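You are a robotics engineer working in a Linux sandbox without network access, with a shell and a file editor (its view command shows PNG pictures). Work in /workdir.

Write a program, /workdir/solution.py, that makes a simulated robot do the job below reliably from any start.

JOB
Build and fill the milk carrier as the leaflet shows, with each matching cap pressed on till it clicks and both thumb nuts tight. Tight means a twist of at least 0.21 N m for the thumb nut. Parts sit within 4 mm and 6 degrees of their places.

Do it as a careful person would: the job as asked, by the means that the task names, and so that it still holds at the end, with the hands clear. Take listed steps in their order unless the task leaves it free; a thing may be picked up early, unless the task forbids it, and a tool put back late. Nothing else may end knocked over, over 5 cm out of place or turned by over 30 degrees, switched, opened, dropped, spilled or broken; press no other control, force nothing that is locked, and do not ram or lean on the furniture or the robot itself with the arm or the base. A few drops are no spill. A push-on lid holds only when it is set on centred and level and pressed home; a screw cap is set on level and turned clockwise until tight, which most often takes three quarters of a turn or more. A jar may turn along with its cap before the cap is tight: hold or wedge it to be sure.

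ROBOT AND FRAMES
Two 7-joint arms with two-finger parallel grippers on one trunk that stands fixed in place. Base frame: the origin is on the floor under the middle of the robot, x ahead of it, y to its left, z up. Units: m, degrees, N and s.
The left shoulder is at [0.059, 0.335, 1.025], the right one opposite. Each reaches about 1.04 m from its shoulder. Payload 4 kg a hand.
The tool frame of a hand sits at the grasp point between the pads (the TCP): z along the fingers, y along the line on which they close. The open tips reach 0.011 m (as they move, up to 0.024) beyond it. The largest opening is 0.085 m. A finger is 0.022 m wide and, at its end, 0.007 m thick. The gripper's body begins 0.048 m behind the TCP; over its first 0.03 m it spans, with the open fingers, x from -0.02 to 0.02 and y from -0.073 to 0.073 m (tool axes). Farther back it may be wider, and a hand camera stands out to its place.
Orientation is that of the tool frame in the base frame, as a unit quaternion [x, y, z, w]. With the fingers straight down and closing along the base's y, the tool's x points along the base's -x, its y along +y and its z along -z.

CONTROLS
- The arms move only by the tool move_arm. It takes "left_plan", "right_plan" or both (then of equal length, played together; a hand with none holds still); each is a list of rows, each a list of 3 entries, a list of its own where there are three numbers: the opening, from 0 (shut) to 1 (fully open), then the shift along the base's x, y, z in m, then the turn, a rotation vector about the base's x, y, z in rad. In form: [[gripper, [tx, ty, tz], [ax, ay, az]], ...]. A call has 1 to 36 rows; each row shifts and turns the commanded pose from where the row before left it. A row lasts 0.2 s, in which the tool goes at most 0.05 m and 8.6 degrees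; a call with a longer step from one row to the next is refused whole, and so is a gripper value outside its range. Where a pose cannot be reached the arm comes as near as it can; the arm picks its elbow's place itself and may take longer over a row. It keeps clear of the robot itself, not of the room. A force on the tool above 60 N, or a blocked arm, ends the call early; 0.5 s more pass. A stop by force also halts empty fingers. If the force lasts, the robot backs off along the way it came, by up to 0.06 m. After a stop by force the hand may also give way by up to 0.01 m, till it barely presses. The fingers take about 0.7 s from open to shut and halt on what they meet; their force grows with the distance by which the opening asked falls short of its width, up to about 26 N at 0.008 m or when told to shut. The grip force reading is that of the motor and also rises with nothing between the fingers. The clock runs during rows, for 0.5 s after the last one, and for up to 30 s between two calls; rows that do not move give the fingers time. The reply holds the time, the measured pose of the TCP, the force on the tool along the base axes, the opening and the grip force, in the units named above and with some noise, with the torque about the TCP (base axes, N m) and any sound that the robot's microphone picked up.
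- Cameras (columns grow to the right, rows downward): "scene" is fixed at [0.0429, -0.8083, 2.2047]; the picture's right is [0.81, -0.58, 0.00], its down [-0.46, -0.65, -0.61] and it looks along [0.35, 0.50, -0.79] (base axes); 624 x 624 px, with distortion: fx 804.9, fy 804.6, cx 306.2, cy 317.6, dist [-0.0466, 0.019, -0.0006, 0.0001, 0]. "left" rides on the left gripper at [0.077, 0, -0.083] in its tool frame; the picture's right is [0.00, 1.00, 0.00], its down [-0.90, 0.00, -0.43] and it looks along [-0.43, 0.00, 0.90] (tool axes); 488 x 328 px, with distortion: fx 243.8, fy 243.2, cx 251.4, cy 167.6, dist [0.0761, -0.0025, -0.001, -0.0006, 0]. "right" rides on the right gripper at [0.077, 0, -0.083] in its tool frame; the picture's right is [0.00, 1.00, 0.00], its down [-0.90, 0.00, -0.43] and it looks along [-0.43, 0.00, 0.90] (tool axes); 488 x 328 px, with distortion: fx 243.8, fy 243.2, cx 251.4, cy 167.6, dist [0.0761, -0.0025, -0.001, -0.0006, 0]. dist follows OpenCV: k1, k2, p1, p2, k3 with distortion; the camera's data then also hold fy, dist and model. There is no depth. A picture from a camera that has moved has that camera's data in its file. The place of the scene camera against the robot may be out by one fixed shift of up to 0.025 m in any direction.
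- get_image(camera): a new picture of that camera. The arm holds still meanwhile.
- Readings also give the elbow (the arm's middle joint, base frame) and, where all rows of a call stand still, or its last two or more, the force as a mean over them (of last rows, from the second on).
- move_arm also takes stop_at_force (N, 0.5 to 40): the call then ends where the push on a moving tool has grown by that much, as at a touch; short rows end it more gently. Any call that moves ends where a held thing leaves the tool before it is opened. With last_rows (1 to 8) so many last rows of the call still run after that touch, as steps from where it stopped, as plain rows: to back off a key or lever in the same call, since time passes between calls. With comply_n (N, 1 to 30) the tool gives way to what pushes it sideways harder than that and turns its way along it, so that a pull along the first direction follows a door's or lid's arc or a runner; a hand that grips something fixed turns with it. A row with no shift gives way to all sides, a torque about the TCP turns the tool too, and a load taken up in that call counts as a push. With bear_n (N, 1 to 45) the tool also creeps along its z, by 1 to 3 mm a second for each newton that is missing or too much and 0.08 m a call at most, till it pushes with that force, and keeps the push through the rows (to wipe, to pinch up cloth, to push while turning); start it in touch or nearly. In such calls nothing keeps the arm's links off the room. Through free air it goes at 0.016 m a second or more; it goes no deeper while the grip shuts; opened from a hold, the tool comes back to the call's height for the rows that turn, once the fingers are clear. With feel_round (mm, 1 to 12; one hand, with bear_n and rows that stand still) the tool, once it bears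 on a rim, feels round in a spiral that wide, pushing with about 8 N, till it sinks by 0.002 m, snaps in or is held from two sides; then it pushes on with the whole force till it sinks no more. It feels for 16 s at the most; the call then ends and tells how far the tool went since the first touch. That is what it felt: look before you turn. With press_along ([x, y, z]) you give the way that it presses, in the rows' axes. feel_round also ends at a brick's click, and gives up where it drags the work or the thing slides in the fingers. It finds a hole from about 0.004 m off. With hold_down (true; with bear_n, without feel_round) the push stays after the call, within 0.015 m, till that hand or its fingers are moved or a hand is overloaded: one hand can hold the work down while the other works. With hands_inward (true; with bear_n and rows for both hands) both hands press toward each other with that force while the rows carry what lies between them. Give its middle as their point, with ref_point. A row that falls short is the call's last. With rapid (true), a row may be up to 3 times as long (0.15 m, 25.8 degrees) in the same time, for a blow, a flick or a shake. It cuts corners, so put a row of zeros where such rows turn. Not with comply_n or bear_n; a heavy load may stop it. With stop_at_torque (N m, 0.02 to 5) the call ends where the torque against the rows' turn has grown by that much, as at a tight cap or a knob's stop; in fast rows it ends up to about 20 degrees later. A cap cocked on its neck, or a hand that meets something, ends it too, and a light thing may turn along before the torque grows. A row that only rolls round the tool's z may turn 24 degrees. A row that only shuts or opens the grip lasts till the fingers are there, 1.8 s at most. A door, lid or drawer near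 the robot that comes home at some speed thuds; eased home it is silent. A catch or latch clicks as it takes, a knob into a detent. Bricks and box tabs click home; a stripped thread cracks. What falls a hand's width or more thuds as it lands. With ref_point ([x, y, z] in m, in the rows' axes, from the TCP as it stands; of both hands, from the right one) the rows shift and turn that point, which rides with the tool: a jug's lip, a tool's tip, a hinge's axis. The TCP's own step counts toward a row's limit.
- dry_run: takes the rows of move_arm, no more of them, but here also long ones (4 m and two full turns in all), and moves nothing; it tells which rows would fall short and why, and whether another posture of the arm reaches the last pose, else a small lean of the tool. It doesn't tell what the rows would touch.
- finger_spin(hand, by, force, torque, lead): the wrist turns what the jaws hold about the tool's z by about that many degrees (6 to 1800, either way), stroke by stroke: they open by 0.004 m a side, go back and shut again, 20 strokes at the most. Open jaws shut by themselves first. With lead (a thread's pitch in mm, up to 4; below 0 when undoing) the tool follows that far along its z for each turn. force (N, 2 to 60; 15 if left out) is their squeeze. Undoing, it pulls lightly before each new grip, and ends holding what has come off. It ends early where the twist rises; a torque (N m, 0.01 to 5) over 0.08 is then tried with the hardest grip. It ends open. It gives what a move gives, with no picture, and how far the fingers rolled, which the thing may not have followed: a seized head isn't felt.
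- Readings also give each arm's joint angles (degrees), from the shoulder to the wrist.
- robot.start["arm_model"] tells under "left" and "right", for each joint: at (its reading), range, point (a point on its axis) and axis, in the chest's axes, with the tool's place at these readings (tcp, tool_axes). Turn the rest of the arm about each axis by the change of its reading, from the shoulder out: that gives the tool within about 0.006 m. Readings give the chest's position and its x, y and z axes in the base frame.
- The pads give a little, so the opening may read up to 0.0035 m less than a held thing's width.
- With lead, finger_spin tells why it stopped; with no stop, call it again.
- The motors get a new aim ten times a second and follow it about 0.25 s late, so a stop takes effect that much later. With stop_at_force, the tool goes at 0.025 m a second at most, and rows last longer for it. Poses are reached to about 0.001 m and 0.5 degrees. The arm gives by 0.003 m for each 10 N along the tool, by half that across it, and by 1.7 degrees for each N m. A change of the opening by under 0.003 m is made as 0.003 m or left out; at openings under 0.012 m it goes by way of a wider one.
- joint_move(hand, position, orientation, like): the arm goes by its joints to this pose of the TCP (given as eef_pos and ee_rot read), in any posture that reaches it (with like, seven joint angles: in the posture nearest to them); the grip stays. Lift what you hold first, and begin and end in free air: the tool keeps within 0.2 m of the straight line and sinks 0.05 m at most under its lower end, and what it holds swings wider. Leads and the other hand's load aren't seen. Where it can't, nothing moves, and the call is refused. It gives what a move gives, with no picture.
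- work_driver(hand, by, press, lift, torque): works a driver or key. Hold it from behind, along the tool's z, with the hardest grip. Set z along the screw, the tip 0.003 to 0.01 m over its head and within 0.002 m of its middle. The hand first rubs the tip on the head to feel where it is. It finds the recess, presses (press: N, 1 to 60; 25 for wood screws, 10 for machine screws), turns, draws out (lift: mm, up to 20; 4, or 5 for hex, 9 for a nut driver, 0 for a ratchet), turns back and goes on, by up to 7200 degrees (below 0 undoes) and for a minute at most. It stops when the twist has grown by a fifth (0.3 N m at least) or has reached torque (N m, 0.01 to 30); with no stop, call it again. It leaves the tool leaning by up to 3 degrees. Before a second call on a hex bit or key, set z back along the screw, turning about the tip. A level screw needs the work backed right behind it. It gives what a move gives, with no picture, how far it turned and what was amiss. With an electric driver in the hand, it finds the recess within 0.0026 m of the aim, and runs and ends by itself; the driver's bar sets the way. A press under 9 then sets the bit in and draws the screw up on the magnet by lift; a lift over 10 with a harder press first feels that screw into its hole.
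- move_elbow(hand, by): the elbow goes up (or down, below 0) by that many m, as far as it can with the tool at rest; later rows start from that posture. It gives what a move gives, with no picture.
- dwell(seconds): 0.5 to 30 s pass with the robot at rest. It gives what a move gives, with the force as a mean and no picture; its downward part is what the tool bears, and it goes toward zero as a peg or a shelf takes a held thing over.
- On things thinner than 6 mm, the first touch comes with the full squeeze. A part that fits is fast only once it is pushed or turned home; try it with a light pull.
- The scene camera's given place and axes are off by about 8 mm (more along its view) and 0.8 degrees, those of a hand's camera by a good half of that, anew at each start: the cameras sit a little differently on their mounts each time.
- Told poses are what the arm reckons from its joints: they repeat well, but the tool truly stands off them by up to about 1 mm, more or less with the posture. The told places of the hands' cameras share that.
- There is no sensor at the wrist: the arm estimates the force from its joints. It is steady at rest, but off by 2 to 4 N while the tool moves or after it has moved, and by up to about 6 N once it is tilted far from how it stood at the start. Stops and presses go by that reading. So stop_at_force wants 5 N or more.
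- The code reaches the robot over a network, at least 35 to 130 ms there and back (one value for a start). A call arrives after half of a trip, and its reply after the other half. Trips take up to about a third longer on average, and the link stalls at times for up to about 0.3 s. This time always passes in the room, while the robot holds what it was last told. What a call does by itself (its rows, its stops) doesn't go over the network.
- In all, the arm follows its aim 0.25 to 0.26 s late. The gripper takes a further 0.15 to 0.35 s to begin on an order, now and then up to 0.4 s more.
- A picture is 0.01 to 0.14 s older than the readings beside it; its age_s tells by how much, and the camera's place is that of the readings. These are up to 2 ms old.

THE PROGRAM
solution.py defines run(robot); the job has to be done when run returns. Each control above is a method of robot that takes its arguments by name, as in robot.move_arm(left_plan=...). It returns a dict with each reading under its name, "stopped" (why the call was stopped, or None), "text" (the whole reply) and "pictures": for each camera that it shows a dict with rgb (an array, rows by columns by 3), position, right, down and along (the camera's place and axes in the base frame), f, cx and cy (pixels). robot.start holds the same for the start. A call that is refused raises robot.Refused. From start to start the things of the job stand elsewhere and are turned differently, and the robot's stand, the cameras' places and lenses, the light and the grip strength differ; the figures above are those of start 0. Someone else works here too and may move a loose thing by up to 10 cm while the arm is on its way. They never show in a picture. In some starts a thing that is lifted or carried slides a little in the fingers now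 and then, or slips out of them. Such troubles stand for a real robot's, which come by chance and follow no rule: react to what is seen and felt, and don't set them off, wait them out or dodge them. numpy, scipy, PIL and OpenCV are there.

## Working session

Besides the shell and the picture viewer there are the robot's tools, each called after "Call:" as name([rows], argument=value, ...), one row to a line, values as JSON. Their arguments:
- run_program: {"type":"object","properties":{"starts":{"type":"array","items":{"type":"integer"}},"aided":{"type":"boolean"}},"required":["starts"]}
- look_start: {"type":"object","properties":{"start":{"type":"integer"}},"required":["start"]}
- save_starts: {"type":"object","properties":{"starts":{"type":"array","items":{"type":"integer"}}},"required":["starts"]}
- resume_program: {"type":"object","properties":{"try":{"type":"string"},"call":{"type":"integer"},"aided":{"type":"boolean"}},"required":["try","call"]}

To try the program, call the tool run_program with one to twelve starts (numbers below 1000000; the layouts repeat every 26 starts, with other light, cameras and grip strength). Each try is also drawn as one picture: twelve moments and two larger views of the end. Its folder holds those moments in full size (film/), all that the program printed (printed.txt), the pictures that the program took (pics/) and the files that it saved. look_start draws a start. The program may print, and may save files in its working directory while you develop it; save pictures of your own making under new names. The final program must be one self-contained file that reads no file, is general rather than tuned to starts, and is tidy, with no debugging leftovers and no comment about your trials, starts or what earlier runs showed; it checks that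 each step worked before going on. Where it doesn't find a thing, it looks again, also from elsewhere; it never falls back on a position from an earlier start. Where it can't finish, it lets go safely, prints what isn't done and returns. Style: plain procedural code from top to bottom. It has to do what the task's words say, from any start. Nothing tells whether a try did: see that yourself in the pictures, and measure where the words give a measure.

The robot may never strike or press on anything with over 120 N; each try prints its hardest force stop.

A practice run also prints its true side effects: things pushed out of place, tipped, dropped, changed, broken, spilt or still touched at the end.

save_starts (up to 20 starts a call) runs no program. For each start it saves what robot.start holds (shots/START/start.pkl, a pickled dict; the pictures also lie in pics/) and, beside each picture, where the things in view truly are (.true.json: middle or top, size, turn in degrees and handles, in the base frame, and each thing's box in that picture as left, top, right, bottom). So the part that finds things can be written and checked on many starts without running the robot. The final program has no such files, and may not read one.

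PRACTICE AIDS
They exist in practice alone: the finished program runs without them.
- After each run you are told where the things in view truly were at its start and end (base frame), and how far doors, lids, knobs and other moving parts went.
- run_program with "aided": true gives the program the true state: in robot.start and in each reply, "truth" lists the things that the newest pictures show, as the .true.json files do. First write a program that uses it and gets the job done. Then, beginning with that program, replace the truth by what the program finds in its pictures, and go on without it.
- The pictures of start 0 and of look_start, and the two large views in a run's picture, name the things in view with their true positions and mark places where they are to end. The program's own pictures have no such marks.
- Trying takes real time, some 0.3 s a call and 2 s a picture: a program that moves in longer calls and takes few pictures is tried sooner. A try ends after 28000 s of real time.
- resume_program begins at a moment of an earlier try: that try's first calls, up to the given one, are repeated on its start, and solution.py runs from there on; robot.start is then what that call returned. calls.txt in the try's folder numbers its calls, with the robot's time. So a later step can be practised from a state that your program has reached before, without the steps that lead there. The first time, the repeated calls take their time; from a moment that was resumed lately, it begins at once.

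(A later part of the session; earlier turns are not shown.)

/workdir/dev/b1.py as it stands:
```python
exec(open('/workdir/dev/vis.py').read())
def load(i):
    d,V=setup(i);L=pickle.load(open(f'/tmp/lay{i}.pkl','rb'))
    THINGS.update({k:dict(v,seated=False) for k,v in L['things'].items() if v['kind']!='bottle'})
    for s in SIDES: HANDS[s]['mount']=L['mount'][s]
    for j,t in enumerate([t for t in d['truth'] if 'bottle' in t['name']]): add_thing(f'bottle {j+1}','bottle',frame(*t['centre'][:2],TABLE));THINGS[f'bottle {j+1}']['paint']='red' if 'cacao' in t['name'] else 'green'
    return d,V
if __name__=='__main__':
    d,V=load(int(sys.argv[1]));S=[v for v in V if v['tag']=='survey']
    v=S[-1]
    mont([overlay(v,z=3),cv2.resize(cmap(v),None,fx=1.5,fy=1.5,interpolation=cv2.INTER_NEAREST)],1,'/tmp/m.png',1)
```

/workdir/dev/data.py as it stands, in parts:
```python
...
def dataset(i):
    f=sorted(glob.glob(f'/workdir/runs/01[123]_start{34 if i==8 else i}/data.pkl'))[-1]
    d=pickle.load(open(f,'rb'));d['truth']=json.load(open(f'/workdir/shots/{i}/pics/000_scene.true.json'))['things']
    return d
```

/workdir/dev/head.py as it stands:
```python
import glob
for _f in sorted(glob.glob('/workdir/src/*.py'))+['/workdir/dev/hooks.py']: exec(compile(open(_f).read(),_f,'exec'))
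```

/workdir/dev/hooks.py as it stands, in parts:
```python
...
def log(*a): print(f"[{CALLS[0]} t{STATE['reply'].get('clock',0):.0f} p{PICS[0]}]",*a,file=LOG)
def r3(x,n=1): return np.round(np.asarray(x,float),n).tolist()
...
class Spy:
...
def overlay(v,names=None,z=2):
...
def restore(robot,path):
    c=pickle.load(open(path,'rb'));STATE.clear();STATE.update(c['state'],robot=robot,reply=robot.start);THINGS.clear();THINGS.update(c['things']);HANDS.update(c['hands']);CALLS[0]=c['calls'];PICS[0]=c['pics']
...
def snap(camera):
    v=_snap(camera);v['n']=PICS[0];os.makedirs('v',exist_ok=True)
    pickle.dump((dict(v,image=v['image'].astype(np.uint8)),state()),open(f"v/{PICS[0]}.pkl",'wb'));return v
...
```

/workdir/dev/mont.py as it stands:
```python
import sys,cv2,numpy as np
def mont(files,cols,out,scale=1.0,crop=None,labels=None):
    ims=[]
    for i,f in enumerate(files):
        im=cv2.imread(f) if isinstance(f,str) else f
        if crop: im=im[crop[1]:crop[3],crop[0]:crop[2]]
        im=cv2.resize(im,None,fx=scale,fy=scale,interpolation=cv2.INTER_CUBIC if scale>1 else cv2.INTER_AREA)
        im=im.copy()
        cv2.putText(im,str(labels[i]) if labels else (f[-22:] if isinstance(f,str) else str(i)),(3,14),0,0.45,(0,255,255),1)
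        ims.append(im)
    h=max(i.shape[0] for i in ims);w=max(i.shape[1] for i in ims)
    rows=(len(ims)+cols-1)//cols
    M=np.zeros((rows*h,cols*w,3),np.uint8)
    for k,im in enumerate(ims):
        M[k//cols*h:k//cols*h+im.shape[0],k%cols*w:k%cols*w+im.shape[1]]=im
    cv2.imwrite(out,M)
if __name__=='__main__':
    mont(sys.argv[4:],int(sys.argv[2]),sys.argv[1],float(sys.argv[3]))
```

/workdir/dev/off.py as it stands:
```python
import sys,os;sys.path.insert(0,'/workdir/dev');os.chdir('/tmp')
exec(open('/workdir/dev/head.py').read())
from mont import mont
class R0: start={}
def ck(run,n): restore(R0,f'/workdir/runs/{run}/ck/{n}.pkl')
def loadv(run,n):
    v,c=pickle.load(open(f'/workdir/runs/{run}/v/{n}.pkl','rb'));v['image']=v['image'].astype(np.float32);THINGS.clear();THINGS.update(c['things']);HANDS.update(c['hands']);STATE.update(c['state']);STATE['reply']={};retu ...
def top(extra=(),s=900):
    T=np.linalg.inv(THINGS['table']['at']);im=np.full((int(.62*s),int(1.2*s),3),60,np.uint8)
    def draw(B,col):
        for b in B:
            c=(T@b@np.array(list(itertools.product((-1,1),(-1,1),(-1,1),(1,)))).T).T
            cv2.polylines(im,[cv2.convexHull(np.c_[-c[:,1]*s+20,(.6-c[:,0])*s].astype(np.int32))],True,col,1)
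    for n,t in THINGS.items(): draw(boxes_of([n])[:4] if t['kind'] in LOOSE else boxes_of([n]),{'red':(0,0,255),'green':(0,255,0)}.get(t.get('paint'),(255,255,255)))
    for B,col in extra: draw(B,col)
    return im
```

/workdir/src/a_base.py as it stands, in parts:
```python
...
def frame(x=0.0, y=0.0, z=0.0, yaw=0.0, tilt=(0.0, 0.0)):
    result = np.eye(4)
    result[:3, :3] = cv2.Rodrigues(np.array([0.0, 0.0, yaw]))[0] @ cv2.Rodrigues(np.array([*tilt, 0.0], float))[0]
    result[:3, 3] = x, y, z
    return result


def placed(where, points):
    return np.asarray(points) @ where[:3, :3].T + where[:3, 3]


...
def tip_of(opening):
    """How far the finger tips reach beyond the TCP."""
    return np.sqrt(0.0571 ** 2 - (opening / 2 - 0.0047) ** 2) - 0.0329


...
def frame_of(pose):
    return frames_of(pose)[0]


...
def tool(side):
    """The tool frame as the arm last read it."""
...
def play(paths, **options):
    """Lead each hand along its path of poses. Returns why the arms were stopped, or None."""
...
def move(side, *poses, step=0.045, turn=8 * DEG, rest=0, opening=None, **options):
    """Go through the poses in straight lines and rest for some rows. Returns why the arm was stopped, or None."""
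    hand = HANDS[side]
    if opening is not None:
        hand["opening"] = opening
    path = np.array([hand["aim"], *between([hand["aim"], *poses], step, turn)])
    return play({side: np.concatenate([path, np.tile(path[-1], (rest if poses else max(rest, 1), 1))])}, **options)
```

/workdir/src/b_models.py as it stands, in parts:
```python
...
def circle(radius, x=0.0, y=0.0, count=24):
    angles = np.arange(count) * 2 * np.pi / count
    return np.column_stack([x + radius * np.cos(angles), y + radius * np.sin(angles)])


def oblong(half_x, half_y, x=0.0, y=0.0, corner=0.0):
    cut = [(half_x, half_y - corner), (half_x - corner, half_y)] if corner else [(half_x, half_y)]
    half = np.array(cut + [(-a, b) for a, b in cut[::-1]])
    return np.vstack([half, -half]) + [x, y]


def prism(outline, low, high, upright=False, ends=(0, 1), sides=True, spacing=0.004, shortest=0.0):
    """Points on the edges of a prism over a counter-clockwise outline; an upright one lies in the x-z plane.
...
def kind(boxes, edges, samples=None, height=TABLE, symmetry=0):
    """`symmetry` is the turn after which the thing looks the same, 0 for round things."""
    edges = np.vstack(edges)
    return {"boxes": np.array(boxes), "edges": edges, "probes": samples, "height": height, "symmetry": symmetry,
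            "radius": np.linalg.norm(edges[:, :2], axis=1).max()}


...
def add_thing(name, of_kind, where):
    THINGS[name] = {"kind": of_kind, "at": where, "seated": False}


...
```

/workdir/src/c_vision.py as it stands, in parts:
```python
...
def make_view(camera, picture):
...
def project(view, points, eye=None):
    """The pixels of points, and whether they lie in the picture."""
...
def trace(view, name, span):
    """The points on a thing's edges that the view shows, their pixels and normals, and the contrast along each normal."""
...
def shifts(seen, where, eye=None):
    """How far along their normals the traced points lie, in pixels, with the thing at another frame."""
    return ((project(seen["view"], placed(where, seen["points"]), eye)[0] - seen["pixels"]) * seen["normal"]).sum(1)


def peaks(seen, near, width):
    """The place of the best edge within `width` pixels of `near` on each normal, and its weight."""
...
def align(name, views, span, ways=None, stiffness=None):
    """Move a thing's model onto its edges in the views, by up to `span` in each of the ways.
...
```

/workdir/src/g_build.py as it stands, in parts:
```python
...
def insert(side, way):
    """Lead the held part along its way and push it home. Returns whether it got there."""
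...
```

```bash
cd /workdir; ls runs/016_start8; head -c 1500 runs/016_start8/calls.txt; echo; grep -n "^ *4[0-9]" runs/016_start8/calls.txt | cut -c1-600 | head; ls
```

```text
calls.txt
ck
film
film.png
log.txt
pics
printed.txt
solution.py
v
1 4.4 s move_arm
2 9.2 s move_arm
3 10.5 s move_arm
4 10.6 s get_image
5 14.1 s move_arm
6 14.2 s get_image
7 17.3 s move_arm
8 17.4 s get_image
9 20.5 s move_arm
10 20.6 s get_image
11 31.6 s move_arm
12 31.7 s get_image
13 33.8 s move_arm
14 33.9 s get_image
15 37.9 s move_arm
16 38.0 s get_image
17 39.7 s move_arm
18 39.8 s get_image
19 42.3 s move_arm
20 42.4 s get_image
21 44.1 s move_arm
22 44.2 s get_image
23 47.1 s move_arm
24 47.2 s get_image
25 49.0 s move_arm
26 49.1 s get_image
27 70.5 s dwell
28 77.1 s dwell
29 83.1 s move_arm
30 83.2 s get_image
31 85.8 s move_arm
32 87.2 s move_arm
33 88.8 s move_arm
34 96.5 s move_arm
35 96.6 s get_image
36 97.9 s move_arm
37 98.0 s get_image
38 99.3 s move_arm
39 99.4 s get_image
40 100.8 s move_arm
41 103.6 s move_arm
42 103.7 s get_image
43 105.0 s move_arm
44 105.1 s get_image
45 106.4 s move_arm
46 106.5 s get_image
47 107.8 s move_arm
48 109.2 s move_arm
49 118.4 s move_arm
50 119.8 s move_arm
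51 137.0 s move_arm
52 138.4 s move_arm
53 155.6 s move_arm
54 157.1 s move_arm
55 174.5 s move_arm

40:40 100.8 s move_arm
41:41 103.6 s move_arm
42:42 103.7 s get_image
43:43 105.0 s move_arm
44:44 105.1 s get_image
45:45 106.4 s move_arm
46:46 106.5 s get_image
47:47 107.8 s move_arm
48:48 109.2 s move_arm
49:49 118.4 s move_arm
dev
pics
runs
shots
solution.py
src
start0
In -45 layouts left arm reaches floor only at full stretch (paths between must be reach-checked).
```

```bash
cd /workdir; cat > solution.py <<'E'
exec(open('/workdir/dev/head.py').read())
def run(robot):
    robot=Spy(robot);restore(robot,'/workdir/runs/016_start8/ck/28.pkl')
    s='right'
    def err(tag):
        a=frame_of(HANDS[s]['aim']);t=tool(s)
        log('ERR',tag,r3((t-a)[:3,3]*1000),r3(Rotation.from_matrix(t[:3,:3]@a[:3,:3].T).as_rotvec()/DEG,2))
    err('start')
    P=np.array([0.33,-0.62,1.02,-45*DEG,0,-5*DEG])
    go(s,P,0.02);err('go');log(STATE['reply']['text']);log(list(STATE['reply']))
    snap(s)
    for k in range(3): move(s,rest=2);err('rest')
    # rounding test
    for d in (0.00014,0.00004,0.00044,0.00096):
        P=HANDS[s]['aim'];play({s:P+np.arange(37)[:,None]*[d,0,0,0,0,0]});err(f'fine {d}')
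        move(s,P);err('back')
    for k in range(4):
        move(s,P+[0.1,0.05,0.03,0.5,0,0],step=0.0061);err('out slow');move(s,P);err('back fast')
    for k in range(4):
        move(s,P+[0.1,0.05,0.03,0.5,0,0]);err('out fast');move(s,P,rest=3);err('back fast rest')
    for k in range(6):
        move(s,HANDS[s]['aim']-0.002*UP,step=0.002,stop_at_force=8);err('down')
    for o in (0.0,0.04,0.085):
        move(s,opening=o,rest=3);err('open');snap(s)
E
```

```text
(no output)
```

Call:
resume_program(try="016_start8", call=28)

```text
start 8: the program ran to its end; ended at 169 s after 41 calls; force stops 0; side effects: none; picture: runs/017_start8/film.png
truly, at the start (base frame, m): carrier floor middle [0.405, -0.589, 0.844], turned -135.0 degrees; end board middle [0.706, -0.318, 0.835], turned -137.0 degrees; side board middle [0.639, -0.38, 0.78], turned -47.0 degrees; short divider middle [0.561, -0.451, 0.775], turned -137.0 degrees; freezer block middle [0.111, -0.663, 0.792], turned -4.0 degrees; end board middle [0.671, -0.351, 0.835], turned -137.0 degrees; side board middle [0.614, -0.403, 0.78], turned -47.0 degrees; short divider middle [0.537, -0.473, 0.775], turned -137.0 degrees; freezer block middle [0.193, -0.558, 0.792], turned 149.0 degrees; long divider middle [0.587, -0.427, 0.775], turned -47.0 degrees; handle bar middle [0.426, -0.784, 0.748], turned 44.0 degrees; plain milk bottle middle [0.072, -0.873, 0.81], turned -10.0 degrees; cacao milk bottle middle [0.038, -0.745, 0.81], turned -135.0 degrees; cacao milk bottle middle [0.27, -0.758, 0.81], turned -137.0 degrees; plain milk bottle middle [0.272, -0.932, 0.81], turned 118.0 degrees; thumb nut middle [0.358, -0.413, 0.748], turned -123.0 degrees
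truly, at the end (base frame, m): carrier floor middle [0.405, -0.589, 0.844], turned -135.0 degrees; end board middle [0.706, -0.318, 0.835], turned -137.0 degrees; side board middle [0.639, -0.38, 0.78], turned -47.0 degrees; short divider middle [0.561, -0.451, 0.775], turned -137.0 degrees; freezer block middle [0.111, -0.663, 0.792], turned -4.0 degrees; end board middle [0.671, -0.351, 0.835], turned -137.0 degrees; side board middle [0.614, -0.403, 0.78], turned -47.0 degrees; short divider middle [0.537, -0.473, 0.775], turned -137.0 degrees; freezer block middle [0.193, -0.558, 0.792], turned 149.0 degrees; long divider middle [0.587, -0.427, 0.775], turned -47.0 degrees; handle bar middle [0.426, -0.784, 0.748], turned 44.0 degrees; plain milk bottle middle [0.072, -0.873, 0.81], turned -10.0 degrees; cacao milk bottle middle [0.038, -0.745, 0.81], turned -135.0 degrees; cacao milk bottle middle [0.27, -0.758, 0.81], turned -137.0 degrees; plain milk bottle middle [0.272, -0.932, 0.81], turned 118.0 degrees; thumb nut middle [0.358, -0.413, 0.748], turned -123.0 degrees
```

```bash
cd /workdir; grep -v "move_arm right" runs/017_start8/log.txt | cut -c1-700
```

```text
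[28 t77 p12] ERR start [2.0, 1.0, 0.9] [-0.12, -0.19, 0.03]
[29 t80 p12] ERR go [2.3, 0.9, 0.8] [-0.02, 0.05, 0.18]
[29 t80 p12] clock: 79.8
left_eef_pos: [0.3118, 0.0453, 1.1001]
left_ee_rot: [0.901, -0.414, 0.118, 0.055]
left_ft_force: [-0.7, 0.2, -1.7]
left_ft_torque: [0.02, -0.1, -0.05]
left_opening: 0.0
left_grasp_force: 27.0
left_joint angles: [45.5, -1.4, -2.4, 99.8, -0.6, 66.6, 1.6]
left_elbow: [0.0571, 0.3409, 1.4452]
right_eef_pos: [0.3323, -0.6191, 1.0208]
right_ee_rot: [0.924, -0.381, 0.04, 0.017]
right_ft_force: [-3.0, -1.6, -0.1]
right_ft_torque: [0.14, -0.37, -0.01]
right_opening: 0.0201
right_grasp_force: 0.1
right_joint angles: [-16.3, 11.2, 37.2, 101.0, -8.2, 65.2, 11.0]
right_elbow: [0.1399, -0.36, 1.4371]
right joints allow a turn about the tool's z of: [240.0, -170.0]
chest position: [-0.0002, -0.0001, 1.0249]
chest axes: [[1.0, 0.0001, 0.0], [-0.0001, 1.0, 0.0], [0.0, 0.0, 1.0]]
[29 t80 p12] ['stopped', 'text', 'clock', 'left_eef_pos', 'left_ee_rot', 'left_ft_force', 'left_ft_torque', 'left_opening', 'left_grasp_force', 'left_joint angles', 'left_elbow', 'right_eef_pos', 'right_ee_rot', 'right_ft_force', 'right_ft_torque', 'right_opening', 'right_grasp_force', 'right_joint angles', 'right_elbow', "right joints allow a turn about the tool's z of", 'chest position', 'chest axes', 'pictures']
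[31 t81 p13] ERR rest [2.2, 0.9, 0.8] [0.04, -0.1, 0.14]
[32 t82 p13] ERR rest [2.2, 0.9, 0.8] [-0.06, -0.06, 0.03]
[33 t83 p13] ERR rest [2.2, 0.9, 0.8] [-0.06, -0.06, 0.03]
[34 t91 p13] ERR fine 0.00014 [1.1, 0.9, 1.0] [-0.02, 0.05, 0.03]
[35 t92 p13] ERR back [0.7, 0.1, 0.8] [0.04, -0.1, 0.14]
[36 t99 p13] ERR fine 4e-05 [-0.8, 1.1, 1.0] [-0.06, -0.06, 0.03]
[37 t100 p13] ERR back [-0.9, 0.8, 0.7] [-0.02, 0.05, 0.03]
[38 t108 p13] ERR fine 0.00044 [-2.3, 0.9, 1.1] [-0.02, 0.05, 0.03]
[39 t109 p13] ERR back [-2.1, 1.0, 0.4] [0.04, -0.1, 0.14]
[40 t117 p13] ERR fine 0.00096 [-1.4, 0.9, 1.1] [-0.02, 0.05, 0.03]
[41 t117 p13] ERR back [-1.0, 1.0, 0.0] [0.04, -0.1, 0.19]
[42 t122 p13] ERR out slow [-0.3, 0.7, 1.0] [-0.3, 0.18, 0.11]
[43 t123 p13] ERR back fast [-0.1, -0.1, 1.2] [0.1, -0.25, 0.19]
[44 t128 p13] ERR out slow [1.2, -0.7, 1.6] [-0.09, 0.15, 0.35]
[45 t130 p13] ERR back fast [1.5, -0.2, 1.9] [0.03, -0.09, 0.4]
[46 t135 p13] ERR out slow [1.3, -0.6, 1.9] [0.12, 0.0, 0.47]
[47 t137 p13] ERR back fast [2.3, -0.9, 2.2] [0.11, 0.37, 0.18]
[48 t142 p13] ERR out slow [2.1, -1.6, 2.0] [-0.3, 0.18, -0.0]
[49 t144 p13] ERR back fast [2.9, -1.6, 2.4] [0.2, 0.33, 0.39]
[50 t146 p13] ERR out fast [2.1, -1.6, 2.1] [-0.15, -0.31, 0.24]
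[51 t148 p13] ERR back fast rest [2.0, -1.5, 3.1] [0.13, -0.13, 0.55]
[52 t150 p13] ERR out fast [2.4, -1.1, 2.4] [-0.29, 0.29, 0.22]
[53 t152 p13] ERR back fast rest [2.1, -1.4, 2.1] [0.02, -0.09, 0.65]
[54 t154 p13] ERR out fast [2.1, -1.4, 2.4] [-0.22, 0.05, 0.46]
[55 t156 p13] ERR back fast rest [2.1, -1.8, 2.7] [-0.03, 0.05, 0.29]
[56 t157 p13] ERR out fast [2.2, -1.4, 2.3] [-0.31, 0.18, 0.34]
[57 t159 p13] ERR back fast rest [2.1, -2.3, 2.2] [0.11, 0.12, 0.55]
[58 t160 p13] ERR down [2.2, -2.2, 2.6] [0.11, 0.12, 0.55]
[59 t160 p13] ERR down [2.2, -2.2, 2.4] [0.05, 0.27, 0.54]
[60 t161 p13] ERR down [2.2, -2.3, 2.4] [0.05, 0.27, 0.54]
[61 t162 p13] ERR down [2.3, -2.0, 2.0] [0.11, 0.12, 0.55]
[62 t163 p13] ERR down [2.2, -2.2, 3.0] [0.11, 0.12, 0.55]
[63 t164 p13] ERR down [2.2, -1.8, 2.0] [0.11, 0.12, 0.55]
[64 t165 p13] ERR open [2.2, -1.7, 2.0] [0.11, 0.12, 0.55]
[66 t167 p14] ERR open [2.2, -1.7, 2.0] [0.11, 0.12, 0.55]
[68 t169 p15] ERR open [2.1, -1.6, 2.3] [0.11, 0.12, 0.55]
```

```bash
cd /workdir; export OMP_NUM_THREADS=1; grep -m1 -o "stopped in row.*" runs/016_start8/log.txt; grep -m2 "feel_round" runs/016_start8/log.txt | cut -c150-; cat > dev/e2.py <<'E'
exec(open('/workdir/dev/off.py').read())
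ims=[]
for n,o in ((14,0),(13,.02),(15,.04),(16,.085)):
    v=loadv('017_start8',n);z=4
    im=cv2.resize(np.clip(v['image'][:,:,::-1]*1.8,0,255).astype(np.uint8),None,fx=z,fy=z,interpolation=cv2.INTER_CUBIC)
    t=tip_of(o)
    for s in (-1,1):
        for x in (0.011,-0.011):
          for y in (o/2,o/2+0.007):
            p=project(v,placed(v['tool'],[[x,s*y,t-k*0.005] for k in range(8)]))[0]
            for q in p: cv2.circle(im,tuple(((q+.5)*z).astype(int).tolist()),1,(0,255,0) if x>0 else (0,0,255),-1)
    c=251+int(-o/2*2000)*0
    ims.append(im[170*z:300*z,(251-95)*z:(251+95)*z] if o<.05 else im[170*z:300*z,(251+20)*z:(251+210)*z])
mont(ims,2,'/tmp/m.png',1)
E
python dev/e2.py
```

```text
stopped in row 4 (right hand): the force on the tool changed by as much as was asked; the commanded pose now lies on the row's line, as far along as the tool got {'stopped in row 4 (right hand)': "the force on the tool changed by as much as was asked; the commanded pose now lies on the row's line, as far along as the tool got"}
1.43 wall 0.63 stopped in row 2 (right hand): it sank and bears again, or is held from two sides; the commanded pose is now the measured one {'the right tool went since the first touch': [0.0003, -0.0039, -0.0141], 'stopped in row 2 (right hand)': 'it sank and bears again, or is held from two sides; the commanded pose is now the measured one'}
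.43 wall 0.63  {'the right tool went since the first touch': [-0.0008, 0.0011, 0.0]}
```

View /tmp/m.png

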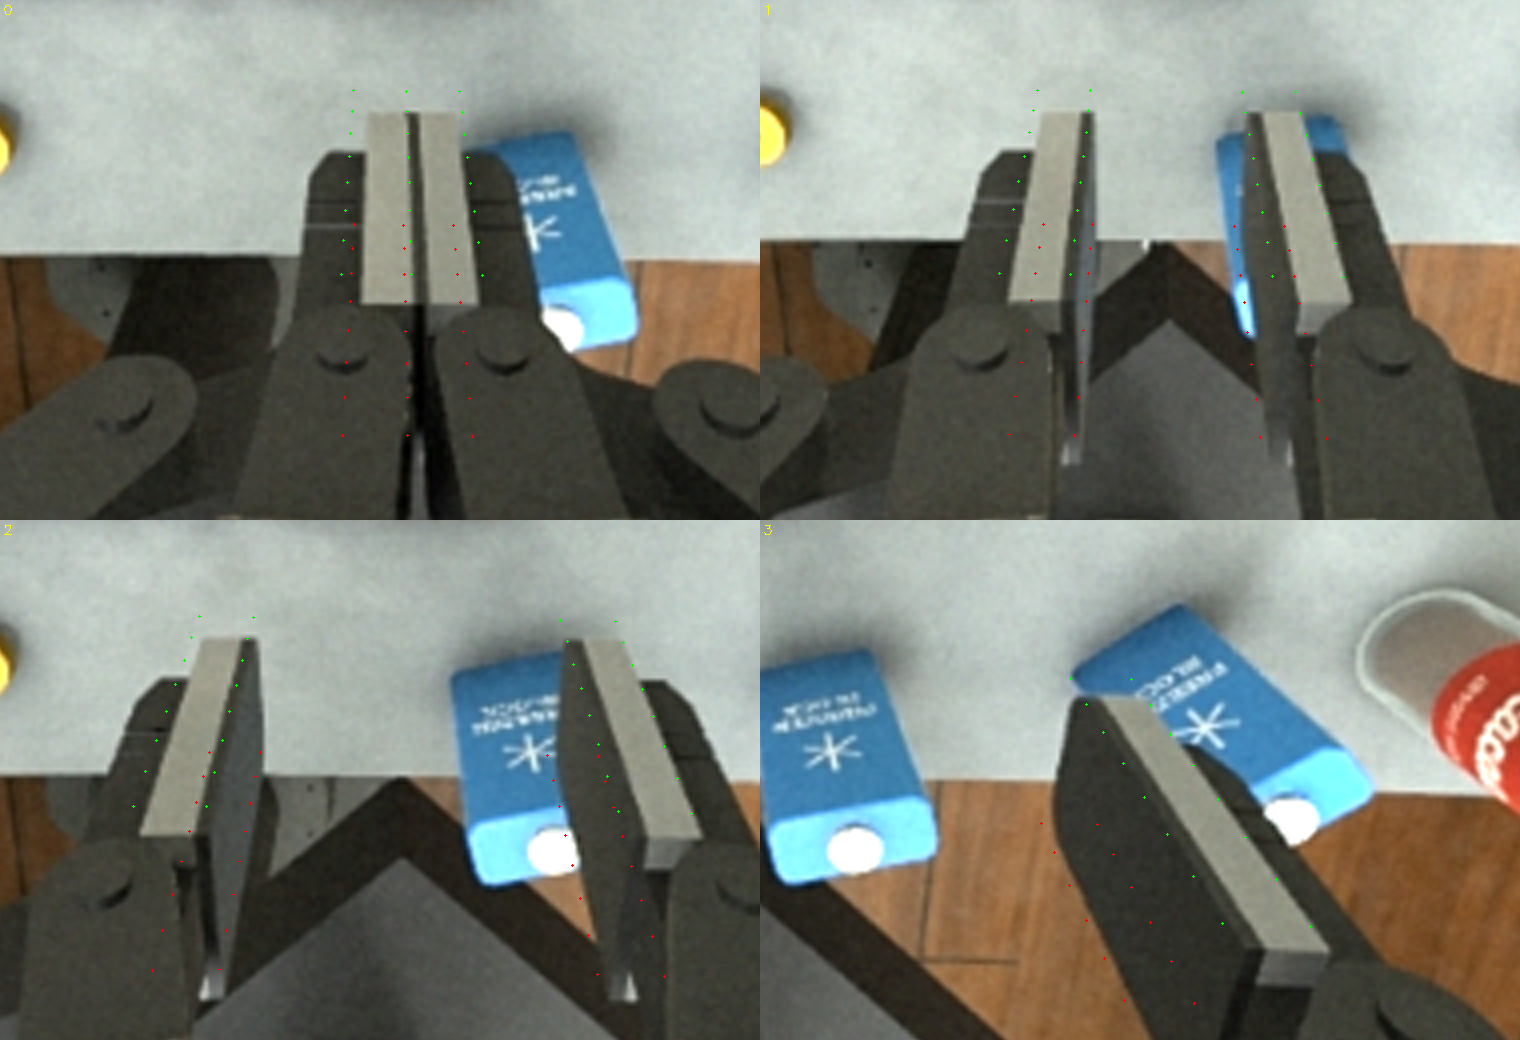

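```bash
cd /workdir; cat dev/data.py dev/c2.py; ls runs/ | tr '\n' ' '; ls runs/014_start0 runs/014_start0/v | head -30 | tr '\n' ' '; df -h /workdir | tail -1; du -sh runs
```

```text
import pickle,glob,json,numpy as np
def dataset(i):
    f=sorted(glob.glob(f'/workdir/runs/01[123]_start{34 if i==8 else i}/data.pkl'))[-1]
    d=pickle.load(open(f,'rb'));d['truth']=json.load(open(f'/workdir/shots/{i}/pics/000_scene.true.json'))['things']
    return d
import sys;sys.path.insert(0,'/workdir/dev')
from lib import *;from data import *
from collections import defaultdict
V=defaultdict(list);AX=[]
for i in range(26):
    d=dataset(i);out=[]
    for c in d['shots']:
        if c['cam']=='scene':continue
        AX.append(Rot.from_quat(c['quat']).inv().apply(np.array([c['right'],c['down'],c['along']])))
        if c['tag']!='survey':continue
        L=np.log(cv2.GaussianBlur(c['rgb'],(0,0),1).astype(float)+4);F=np.dstack([L[...,0]-L[...,1],L[...,1]-L[...,2],L[...,1]])
        m=(np.abs(F[...,0]-.02)<.13)&(np.abs(F[...,1]-.05)<.13)&(F[...,2]>np.log(55))&(F[...,2]<np.log(165));m[200:]=0
        g=np.median(F[m],0);out.append(f"{c['cam'][0]} {g[0]:.2f} {g[1]:.2f} {np.exp(g[2]):.0f}")
        F=F-g
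        def add(k,p):
            u,v=proj(c,p)[0]
            if 5<u<483 and 5<v<200: V[k].append(F[int(v+.5),int(u+.5)])
        for t in d['truth']:
            p=np.array(t['centre']);n=t['name']
            if 'floor' in n: add('floor',[p[0],p[1],.756])
            if 'bottle' in n: add('seal',[p[0],p[1],.88]);add(n[:5]+'label',[p[0],p[1],.775]);add(n[:5]+'milk',[p[0],p[1],.82])
            if 'block' in n: add('block',[p[0],p[1],.80])
            if 'bar' in n: add('bar',[p[0],p[1],.756])
            if 'side' in n: add('side',[p[0],p[1],.80])
            if 'end' in n: add('end',[p[0],p[1],.87])
        fl=[t for t in d['truth'] if 'floor' in t['name']][0]
    if i%3==0:print(i,out)
for k,v in V.items(): v=np.array(v);print(k,len(v),*[np.percentile(v[:,j],[3,20,50,80,97]).round(2) for j in range(3)])
print(np.mean(AX,0))
003_start0 004_start0 005_start0 006_start0 007_start0 008_start0 009_start0 010_start1 010_start15 010_start2 010_start3 010_start8 011_start0 011_start15 011_start3 011_start8 012_start1 012_start10 012_start11 012_start12 012_start13 012_start14 012_start2 012_start4 012_start5 012_start6 012_start7 012_start9 013_start16 013_start17 013_start18 013_start19 013_start20 013_start21 013_start22 013_start23 013_start24 013_start25 013_start34 014_start0 014_start15 014_start8 014_start9 015_start0 015_start8 016_start0 016_start8 017_start8 runs/014_start0: calls.txt ck film film.png log.txt pics printed.txt solution.py v  runs/014_start0/v: 1.pkl 10.pkl 11.pkl 12.pkl 13.pkl 14.pkl 15.pkl 2.pkl 3.pkl 4.pkl 5.pkl 6.pkl 7.pkl 8.pkl 9.pkl /dev/vda        252G  2.7G   79G   4% /
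1.3G	runs
```

```bash
cd /workdir; cat dev/b3.py dev/survey_data.py | head -90; python - <<'E'
import sys;sys.path.insert(0,'/workdir/dev')
from data import *
d=dataset(0);print(d.keys(),[(c['cam'],c['tag']) for c in d['shots']],list(d['shots'][0]))
E
```

```text
from b1 import *
# fit radii / heights of edge rings over many views
def resid(name,V,edges):
    k=THINGS[name]['kind'];old=KINDS[k]['edges'];KINDS[k]['edges']=edges;out=[]
    for v in V:
        s=trace(v,name,0.002)
        if s:
            pl,w=peaks(s,np.zeros(len(s['pixels'])),2.5);out.append((s,pl,w,THINGS[name]['at'].copy()))
    KINDS[k]['edges']=old
    return out
sets={'lip':('bottle',prism(circle(0.0165),0.131,0.14,ends=(1,),sides=False)),'labtop':('bottle',prism(circle(0.027),0.038,0.08,ends=(1,),sides=False)),
'lablow':('bottle',prism(circle(0.027),0.038,0.08,ends=(0,),sides=False)),'foot':('bottle',prism(circle(0.027),0.0,0.08,ends=(0,),sides=False)),
'plug':('block',prism(circle(0.009,count=12),0.1,0.104,ends=(1,),sides=False)),'btop':('block',prism(oblong(0.027,0.013,corner=0.003),0,0.1,shortest=0.01,ends=(1,),sides=False)),
'bfoot':('block',prism(oblong(0.027,0.013,corner=0.003),0,0.1,shortest=0.01,ends=(0,),sides=False)),
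'captop':('cap',prism(circle(0.02),0,0.015,ends=(1,),sides=False)),'capfoot':('cap',prism(circle(0.02),0,0.015,ends=(0,),sides=False)),
'nuttop':('nut',prism(circle(0.014),0,0.016,ends=(1,),sides=False)),'nutfoot':('nut',prism(circle(0.014),0,0.016,ends=(0,),sides=False))}
R={k:[] for k in sets}
for i in (0,1,2,5,7,12,16,17,18,19,25):
    d,V=load(i);V=[v for v in V if v['camera']!='scene']
    for n in THINGS:
        if THINGS[n]['kind']=='bottle': align(n,V,0.002)
    for k,(kd,e) in sets.items():
        for n in THINGS:
            if THINGS[n]['kind']!=kd: continue
            for s,pl,w,at in resid(n,V,e):
                P=s['points'];cols=[]
                if kd=='block' and k!='plug': dirs=[np.c_[np.sign(P[:,0])*(np.abs(P[:,0])>.0265),0*P[:,0],0*P[:,0]],np.c_[0*P[:,0],np.sign(P[:,1])*(np.abs(P[:,1])>.0125),0*P[:,0]]]
                else: dirs=[unit(P*[1,1,0])]
                for dv in dirs+[np.array([0,0,1.])]:
                    s2=dict(s,points=P+1e-3*dv);cols.append(shifts(s2,at))
                R[k].append(np.c_[np.array(cols).T,pl,w])
for k in R:
    A=np.vstack(R[k]);w=A[:,-1];b=A[:,-2];M=A[:,:-2];x=np.zeros(M.shape[1])
    for _ in range(20):
        t=w/(1+((b-M@x)/.5)**2);x=np.linalg.solve(M.T@(M*t[:,None]),M.T@(t*b))
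    print(k,len(A),'d(mm) [r.., z]',x.round(2),'share',np.mean((w>.3)*(np.abs(b-M@x)<.8)).round(2))
import sys,time,pickle; sys.path.insert(0,'/workdir/dev')
exec(open('/workdir/src/a_base.py').read())
shots=[]
def shot(h,tag):
    c=dict(STATE['robot'].get_image(camera=h)['pictures'][h]);r=STATE['reply']
    c.update(cam=h,tag=tag,tcp=r[h+'_eef_pos'],quat=r[h+'_ee_rot'],joints=r[h+'_joint angles'],elbow=r[h+'_elbow'],opening=r[h+'_opening'],aim=HANDS[h]['aim'])
    shots.append(c)
    d,b,ro=posture(h,HANDS[h]['aim'])
    print(h,tag,np.round(HANDS[h]['aim'],3),r[h+'_joint angles'],r[h+'_elbow'],d.round(3),(b/DEG).round(),(ro/DEG).round(),r['clock'],file=LOG)
def view(h,target,dist,heading,roll,lean):
    for k in sorted(range(-8,10),key=abs):
        R=(Rotation.from_rotvec([0,0,heading])*Rotation.from_rotvec([0,-(lean+k*4*DEG),0])*Rotation.from_rotvec([0,0,roll])).as_matrix()@DOWN
        T=np.eye(4);T[:3,:3]=R
        d=dist
        while True:
            T[:3,3]=target-R@CAMERA_AXES[:,2]*d-R@CAMERA_AT
            if T[2,3]>0.995 or d>0.7:break
            d+=0.01
        q=pose_of(h,T)
        if reach(h,q)[0]>0.003 and d<0.7: return q
def go(h,q,tag):
    if q is None: print('no view',h,tag);return
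    s=move(h,q,rest=1)
    if s: print(h,tag,s)
    shot(h,tag)
def run(robot):
    global LOG;LOG=open('log.txt','w')
    begin(robot)
    fl=[t for t in robot.start['truth'] if t['name']=='carrier floor'][0];ld=[t for t in robot.start['truth'] if t['name']=='long divider'][0]
    H=round(ld['yaw']/45)*45*DEG;F=np.array(fl['centre']);F[2]=0.75
    ex=np.array([np.cos(H),np.sin(H),0]);ey=np.array([-ex[1],ex[0],0])
    def park(h):
        a=azimuth(h,HANDS[h]['home']);p=HANDS[h]['shoulder']+0.38*np.array([np.cos(a),np.sin(a),0])
        return np.array([p[0],p[1],1.1,a,0,-15*DEG])
    for h in SIDES:
        q=HANDS[h]['aim'].copy();q[2]=1.1
        s=move(h,q,park(h));print(h,'park',s,STATE['reply'][h+'_joint angles'],STATE['reply'][h+'_elbow'],file=LOG)
    tg=[F+ey*o-ex*0.02 for o in(0.33,0.1,-0.16,-0.40)]
    for h in SIDES:
        for t in tg:
            if min(SIDES,key=lambda s:np.linalg.norm(t-HANDS[s]['shoulder']))==h: go(h,view(h,t,0.45,H,0,26*DEG),'survey')
        for roll,lean in((-80,15),(0,26),(80,15)):
            go(h,view(h,F,0.36,azimuth(h,F),roll*DEG,lean*DEG),'cal')
        move(h,park(h))
    c=dict(robot.get_image(camera='scene')['pictures']['scene']);c.update(cam='scene',tag='scene');shots.append(c)
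    pickle.dump({'start':robot.start,'shots':shots},open('data.pkl','wb'));LOG.close()
dict_keys(['start', 'shots', 'truth']) [('left', 'survey'), ('left', 'survey'), ('left', 'cal'), ('left', 'cal'), ('left', 'cal'), ('right', 'survey'), ('right', 'survey'), ('right', 'cal'), ('right', 'cal'), ('right', 'cal'), ('scene', 'scene')] ['position', 'right', 'down', 'along', 'f', 'cx', 'cy', 'fy', 'dist', 'model', 'age_s', 'rgb', 'cam', 'tag', 'tcp', 'quat', 'joints', 'elbow', 'opening', 'aim']
```

```bash
cd /workdir; export OMP_NUM_THREADS=1; cat dev/b1.py; cat > dev/e3.py <<'E'
exec(open('/workdir/dev/off.py').read())
from data import dataset
def padkind(o,g):
    X,a,b,c,L=g
    e=np.vstack([prism(oblong(L/2,(b-a)/2,-(tip_of(o)+c-L/2),s*(o/2+(a+b)/2)),X-0.001,X,ends=(1,),sides=False,spacing=0.0018) for s in(-1,1)])
    e[:,9:12]=0,0,-1;e[:,12:]=1
    return kind([box(0,1e-4,0,1e-4,0,1e-4)],[e],symmetry=np.pi)
TURN=frame(tilt=(0,90*DEG))
G=np.array([0.011,0.0009,0.0065,0,0.0375])
def padfit(v,o,g=G):
    KINDS['pads']=padkind(o,g);keep=dict(THINGS);THINGS.clear();add_thing('pads','pads',v['tool']@TURN);b=dict(v,hand=v['hand'][:0])
    sh=align('pads',[b],0.008,np.eye(6)[:2])[0];s=trace(b,'pads',0.001);pl,w=peaks(s,np.zeros(len(s['points'])),1.5)
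    d=(np.linalg.inv(v['tool']@TURN)@THINGS['pads']['at'])[:2,3];im=overlay(b,['pads'],4);THINGS.clear();THINGS.update(keep)
    return sh,d,s,pl,w,im
if __name__=='__main__':
  ims=[]
  for n,o in ((14,0),(13,.0201),(15,.04),(16,.085)):
    v=loadv('017_start8',n);sh,d,s,pl,w,im=padfit(v,o);print(o,sh,d*1000);ims.append(im[170*4:300*4,(251-95)*4:(251+95)*4] if o<.05 else im[170*4:300*4,(251+20)*4:(251+210)*4])
  mont(ims,2,'/tmp/m.png',.7)
  for run in ('014_start0','014_start8','014_start9','014_start15'):
    for n in range(2,8):
        loadv(run,9);m={s:HANDS[s]['mount'] for s in SIDES};v=loadv(run,n)
        for s in SIDES:HANDS[s]['mount']=m[s]
        sh,d=padfit(v,0)[:2];print(run,n,v['camera'],round(sh,2),(d*1000).round(2),(m[v['camera']]*1000).round(1))
E
python dev/e3.py
```

```text
exec(open('/workdir/dev/vis.py').read())
def load(i):
    d,V=setup(i);L=pickle.load(open(f'/tmp/lay{i}.pkl','rb'))
    THINGS.update({k:dict(v,seated=False) for k,v in L['things'].items() if v['kind']!='bottle'})
    for s in SIDES: HANDS[s]['mount']=L['mount'][s]
    for j,t in enumerate([t for t in d['truth'] if 'bottle' in t['name']]): add_thing(f'bottle {j+1}','bottle',frame(*t['centre'][:2],TABLE));THINGS[f'bottle {j+1}']['paint']='red' if 'cacao' in t['name'] else 'green'
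    return d,V
if __name__=='__main__':
    d,V=load(int(sys.argv[1]));S=[v for v in V if v['tag']=='survey']
    v=S[-1]
    mont([overlay(v,z=3),cv2.resize(cmap(v),None,fx=1.5,fy=1.5,interpolation=cv2.INTER_NEAREST)],1,'/tmp/m.png',1)
0 0.6304347826086957 [1.5165 0.8526]
0.0201 0.5543478260869565 [5.1935 0.6582]
0.04 0.6086956521739131 [4.874  0.7392]
0.085 0.6304347826086957 [3.7914 0.878 ]
014_start0 2 left 0.55 [3.54 1.11] [-3.7  1.8 -1.7 -4.8 -0.5  4.2]
014_start0 3 left 0.46 [-0.08  1.12] [-3.7  1.8 -1.7 -4.8 -0.5  4.2]
014_start0 4 left 0.55 [-0.1   1.13] [-3.7  1.8 -1.7 -4.8 -0.5  4.2]
014_start0 5 right 0.63 [-0.31 -0.36] [ 0.5  1.4 -3.1 -3.   4.6  2.9]
014_start0 6 right 0.65 [-0.29  0.09] [ 0.5  1.4 -3.1 -3.   4.6  2.9]
014_start0 7 right 0.61 [2.73 0.08] [ 0.5  1.4 -3.1 -3.   4.6  2.9]
014_start8 2 right 0.64 [5.06 0.81] [ -2.9   0.7  -3.9   2.   -2.5 -11.2]
014_start8 3 right 0.66 [1.39 0.75] [ -2.9   0.7  -3.9   2.   -2.5 -11.2]
014_start8 4 right 0.55 [5.05 0.27] [ -2.9   0.7  -3.9   2.   -2.5 -11.2]
014_start8 5 right 0.71 [1.38 0.76] [ -2.9   0.7  -3.9   2.   -2.5 -11.2]
014_start8 6 right 0.58 [1.4  0.73] [ -2.9   0.7  -3.9   2.   -2.5 -11.2]
014_start8 7 right 0.48 [1.44 0.24] [ -2.9   0.7  -3.9   2.   -2.5 -11.2]
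014_start9 2 left 0.86 [0.12 1.29] [ -0.8  -1.6   4.9  -0.7 -12.6   6. ]
014_start9 3 left 0.74 [0.15 1.11] [ -0.8  -1.6   4.9  -0.7 -12.6   6. ]
014_start9 4 left 0.77 [0.12 1.12] [ -0.8  -1.6   4.9  -0.7 -12.6   6. ]
014_start9 5 right 0.82 [4.01 0.91] [-1.   4.5 -0.8  4.2 -4.5 -0.5]
014_start9 6 right 0.79 [3.97 0.87] [-1.   4.5 -0.8  4.2 -4.5 -0.5]
014_start9 7 right 0.79 [4.   0.95] [-1.   4.5 -0.8  4.2 -4.5 -0.5]
014_start15 2 left 0.72 [ 1.28 -0.02] [-1.9  1.3  4.   5.2  3.7  5.8]
014_start15 3 left 0.72 [1.3  0.11] [-1.9  1.3  4.   5.2  3.7  5.8]
014_start15 4 left 0.7 [ 1.25 -0.02] [-1.9  1.3  4.   5.2  3.7  5.8]
014_start15 5 left 0.66 [4.77 0.15] [-1.9  1.3  4.   5.2  3.7  5.8]
014_start15 6 left 0.71 [ 4.88 -0.11] [-1.9  1.3  4.   5.2  3.7  5.8]
014_start15 7 left 0.75 [ 1.28 -0.  ] [-1.9  1.3  4.   5.2  3.7  5.8]
```

View /tmp/m.png

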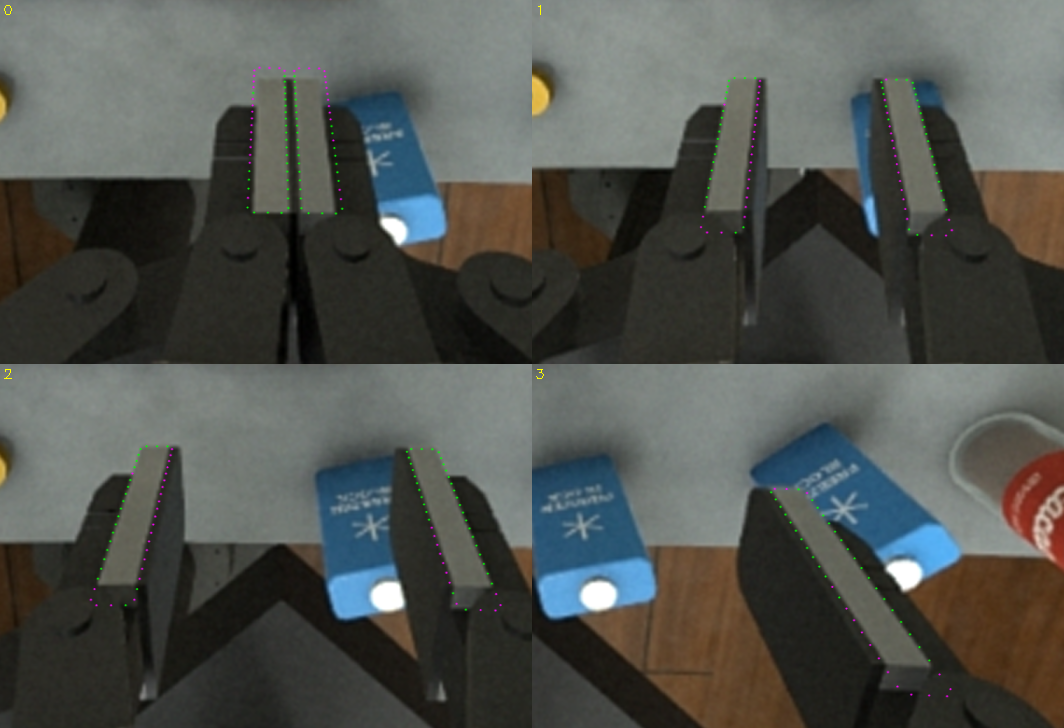

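```bash
cd /workdir; export OMP_NUM_THREADS=1; sed -n 1,14p dev/vis.py; cat > dev/e4.py <<'E'
src=open('/workdir/dev/e3.py').read().split("if __name__")[0];exec(src)
G=np.array([0.011,0.0008,0.006,-0.0027,0.0342])
def geo(v,o):
    sh,d,s,pl,w,im=padfit(v,o,G);at=v['tool']@TURN@frame(*d);P=s['points']
    mid=-(tip_of(o)+G[3]-G[4]/2);yy=np.abs(P[:,1])-o/2;sg=np.sign(P[:,1])
    inner=np.abs(yy-G[1])<1e-5;outer=np.abs(yy-G[2])<1e-5;tip=np.abs(P[:,0]-mid+G[4]/2)<1e-5;base=np.abs(P[:,0]-mid-G[4]/2)<1e-5
    Z=0*yy;dirs=[np.c_[Z,sg*inner,Z],np.c_[Z,sg*outer,Z],np.c_[-1.*tip,Z,Z],np.c_[-1.*base,Z,Z],np.c_[Z,Z+1,Z],np.c_[Z,P[:,0]-mid,Z]/0.017]
    M=np.array([shifts(dict(s,points=P+1e-3*dv),at) for dv in dirs]).T;x=np.zeros(6)
    for _ in range(10):
        t=w/(1+((pl-M@x)/.4)**2);x=np.linalg.solve(M.T@(M*t[:,None])+1e-6*np.eye(6),M.T@(t*pl))
    return np.array([G[1]*1e3+x[0],G[2]*1e3+x[1],G[3]*1e3+x[2]-d[0]*1e3,(G[3]-G[4])*1e3+x[3]-d[0]*1e3,x[4]+d[1]*1e3,x[5],sh])
for n,o in ((14,0),(13,.0201),(15,.04),(16,.085)): print(o,geo(loadv('017_start8',n),o).round(2))
for run in ('014_start0','014_start8','014_start9','014_start15'):
    R={}
    for n in range(2,11):
        loadv(run,11);m={s:HANDS[s]['mount'] for s in SIDES};v=loadv(run,n)
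        for s in SIDES:HANDS[s]['mount']=m[s]
        R.setdefault(v['camera'],[]).append(geo(v,0))
    for k in R: print(run,k,np.median(R[k],0).round(2),np.std(R[k],0).round(2))
A=[]
for i in range(26):
    d=dataset(i);L=pickle.load(open(f'/tmp/lay{i}.pkl','rb'));R={}
    for s in SIDES: HANDS[s]['mount']=L['mount'][s]
    for c in d['shots']:
        if c['cam']=='scene' or not L['mount'][c['cam']].any() or i in(8,12,19,22,23,25) and c['cam']=='left' or i==15 and c['cam']=='right':continue
        STATE['reply']={c['cam']+'_eef_pos':c['tcp'],c['cam']+'_ee_rot':c['quat'],c['cam']+'_opening':c['opening']}
        R.setdefault(c['cam'],[]).append(geo(make_view(c['cam'],c),c['opening']))
    A+=[np.median(r,0) for r in R.values()]
print(len(A),np.median(A,0).round(2),np.mean(A,0).round(2),np.std(A,0).round(2))
E
python dev/e4.py
```

```text
import sys,time,glob,pickle;sys.path.insert(0,'/workdir/dev')
for f in sorted(glob.glob('/workdir/src/*.py')): exec(compile(open(f).read(),f,'exec'))
from data import dataset
from mont import mont
np.set_printoptions(precision=4,suppress=True,linewidth=170)
def setup(i):
    d=dataset(i)
    class R: start=d['start']
    begin(R);V=[]
    for c in d['shots']:
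        h=c['cam']
        if h!='scene': STATE['reply']={h+'_eef_pos':c['tcp'],h+'_ee_rot':c['quat'],h+'_opening':c['opening']}
        v=make_view(h,c);v['tag']=c['tag'];V.append(v)
    STATE['reply']=d['start']
0 [  0.72   5.65  -5.19 -39.01   0.74   0.06   0.75]
0.0201 [  0.61   5.76  -5.11 -38.62   1.36   0.04   0.63]
0.04 [  0.8    5.9   -5.02 -38.69   0.2    0.07   0.55]
0.085 [  0.84   5.91  -4.32 -38.28   0.44   0.05   0.52]
014_start0 left [  0.71   5.69  -3.56 -37.43   1.36   0.07   0.77] [0.01 0.01 0.09 0.01 0.06 0.01 0.02]
014_start0 right [  0.74   5.78  -3.25 -37.18  -0.05  -0.03   0.9 ] [0.01 0.01 0.21 0.02 0.06 0.01 0.01]
014_start8 right [  0.71   5.69  -4.97 -38.9    0.58   0.06   0.79] [0.01 0.03 0.16 0.01 0.1  0.02 0.03]
014_start9 left [  0.75   5.71  -3.76 -37.65   1.12   0.04   0.79] [0.01 0.02 0.09 0.01 0.1  0.01 0.01]
014_start9 right [  0.75   5.61  -8.18 -41.53   0.93   0.06   0.71] [0.   0.08 0.05 0.02 0.06 0.02 0.12]
014_start15 left [  0.74   5.78  -4.78 -38.78  -0.01   0.02   0.8 ] [0.01 0.07 0.14 0.02 0.15 0.02 0.06]
45 [  0.84   6.03  -2.26 -36.56   0.52   0.02   0.62] [  0.85   6.06  -2.33 -36.47   0.46   0.02   0.65] [0.16 0.17 1.12 0.9  0.83 0.04 0.13]
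```

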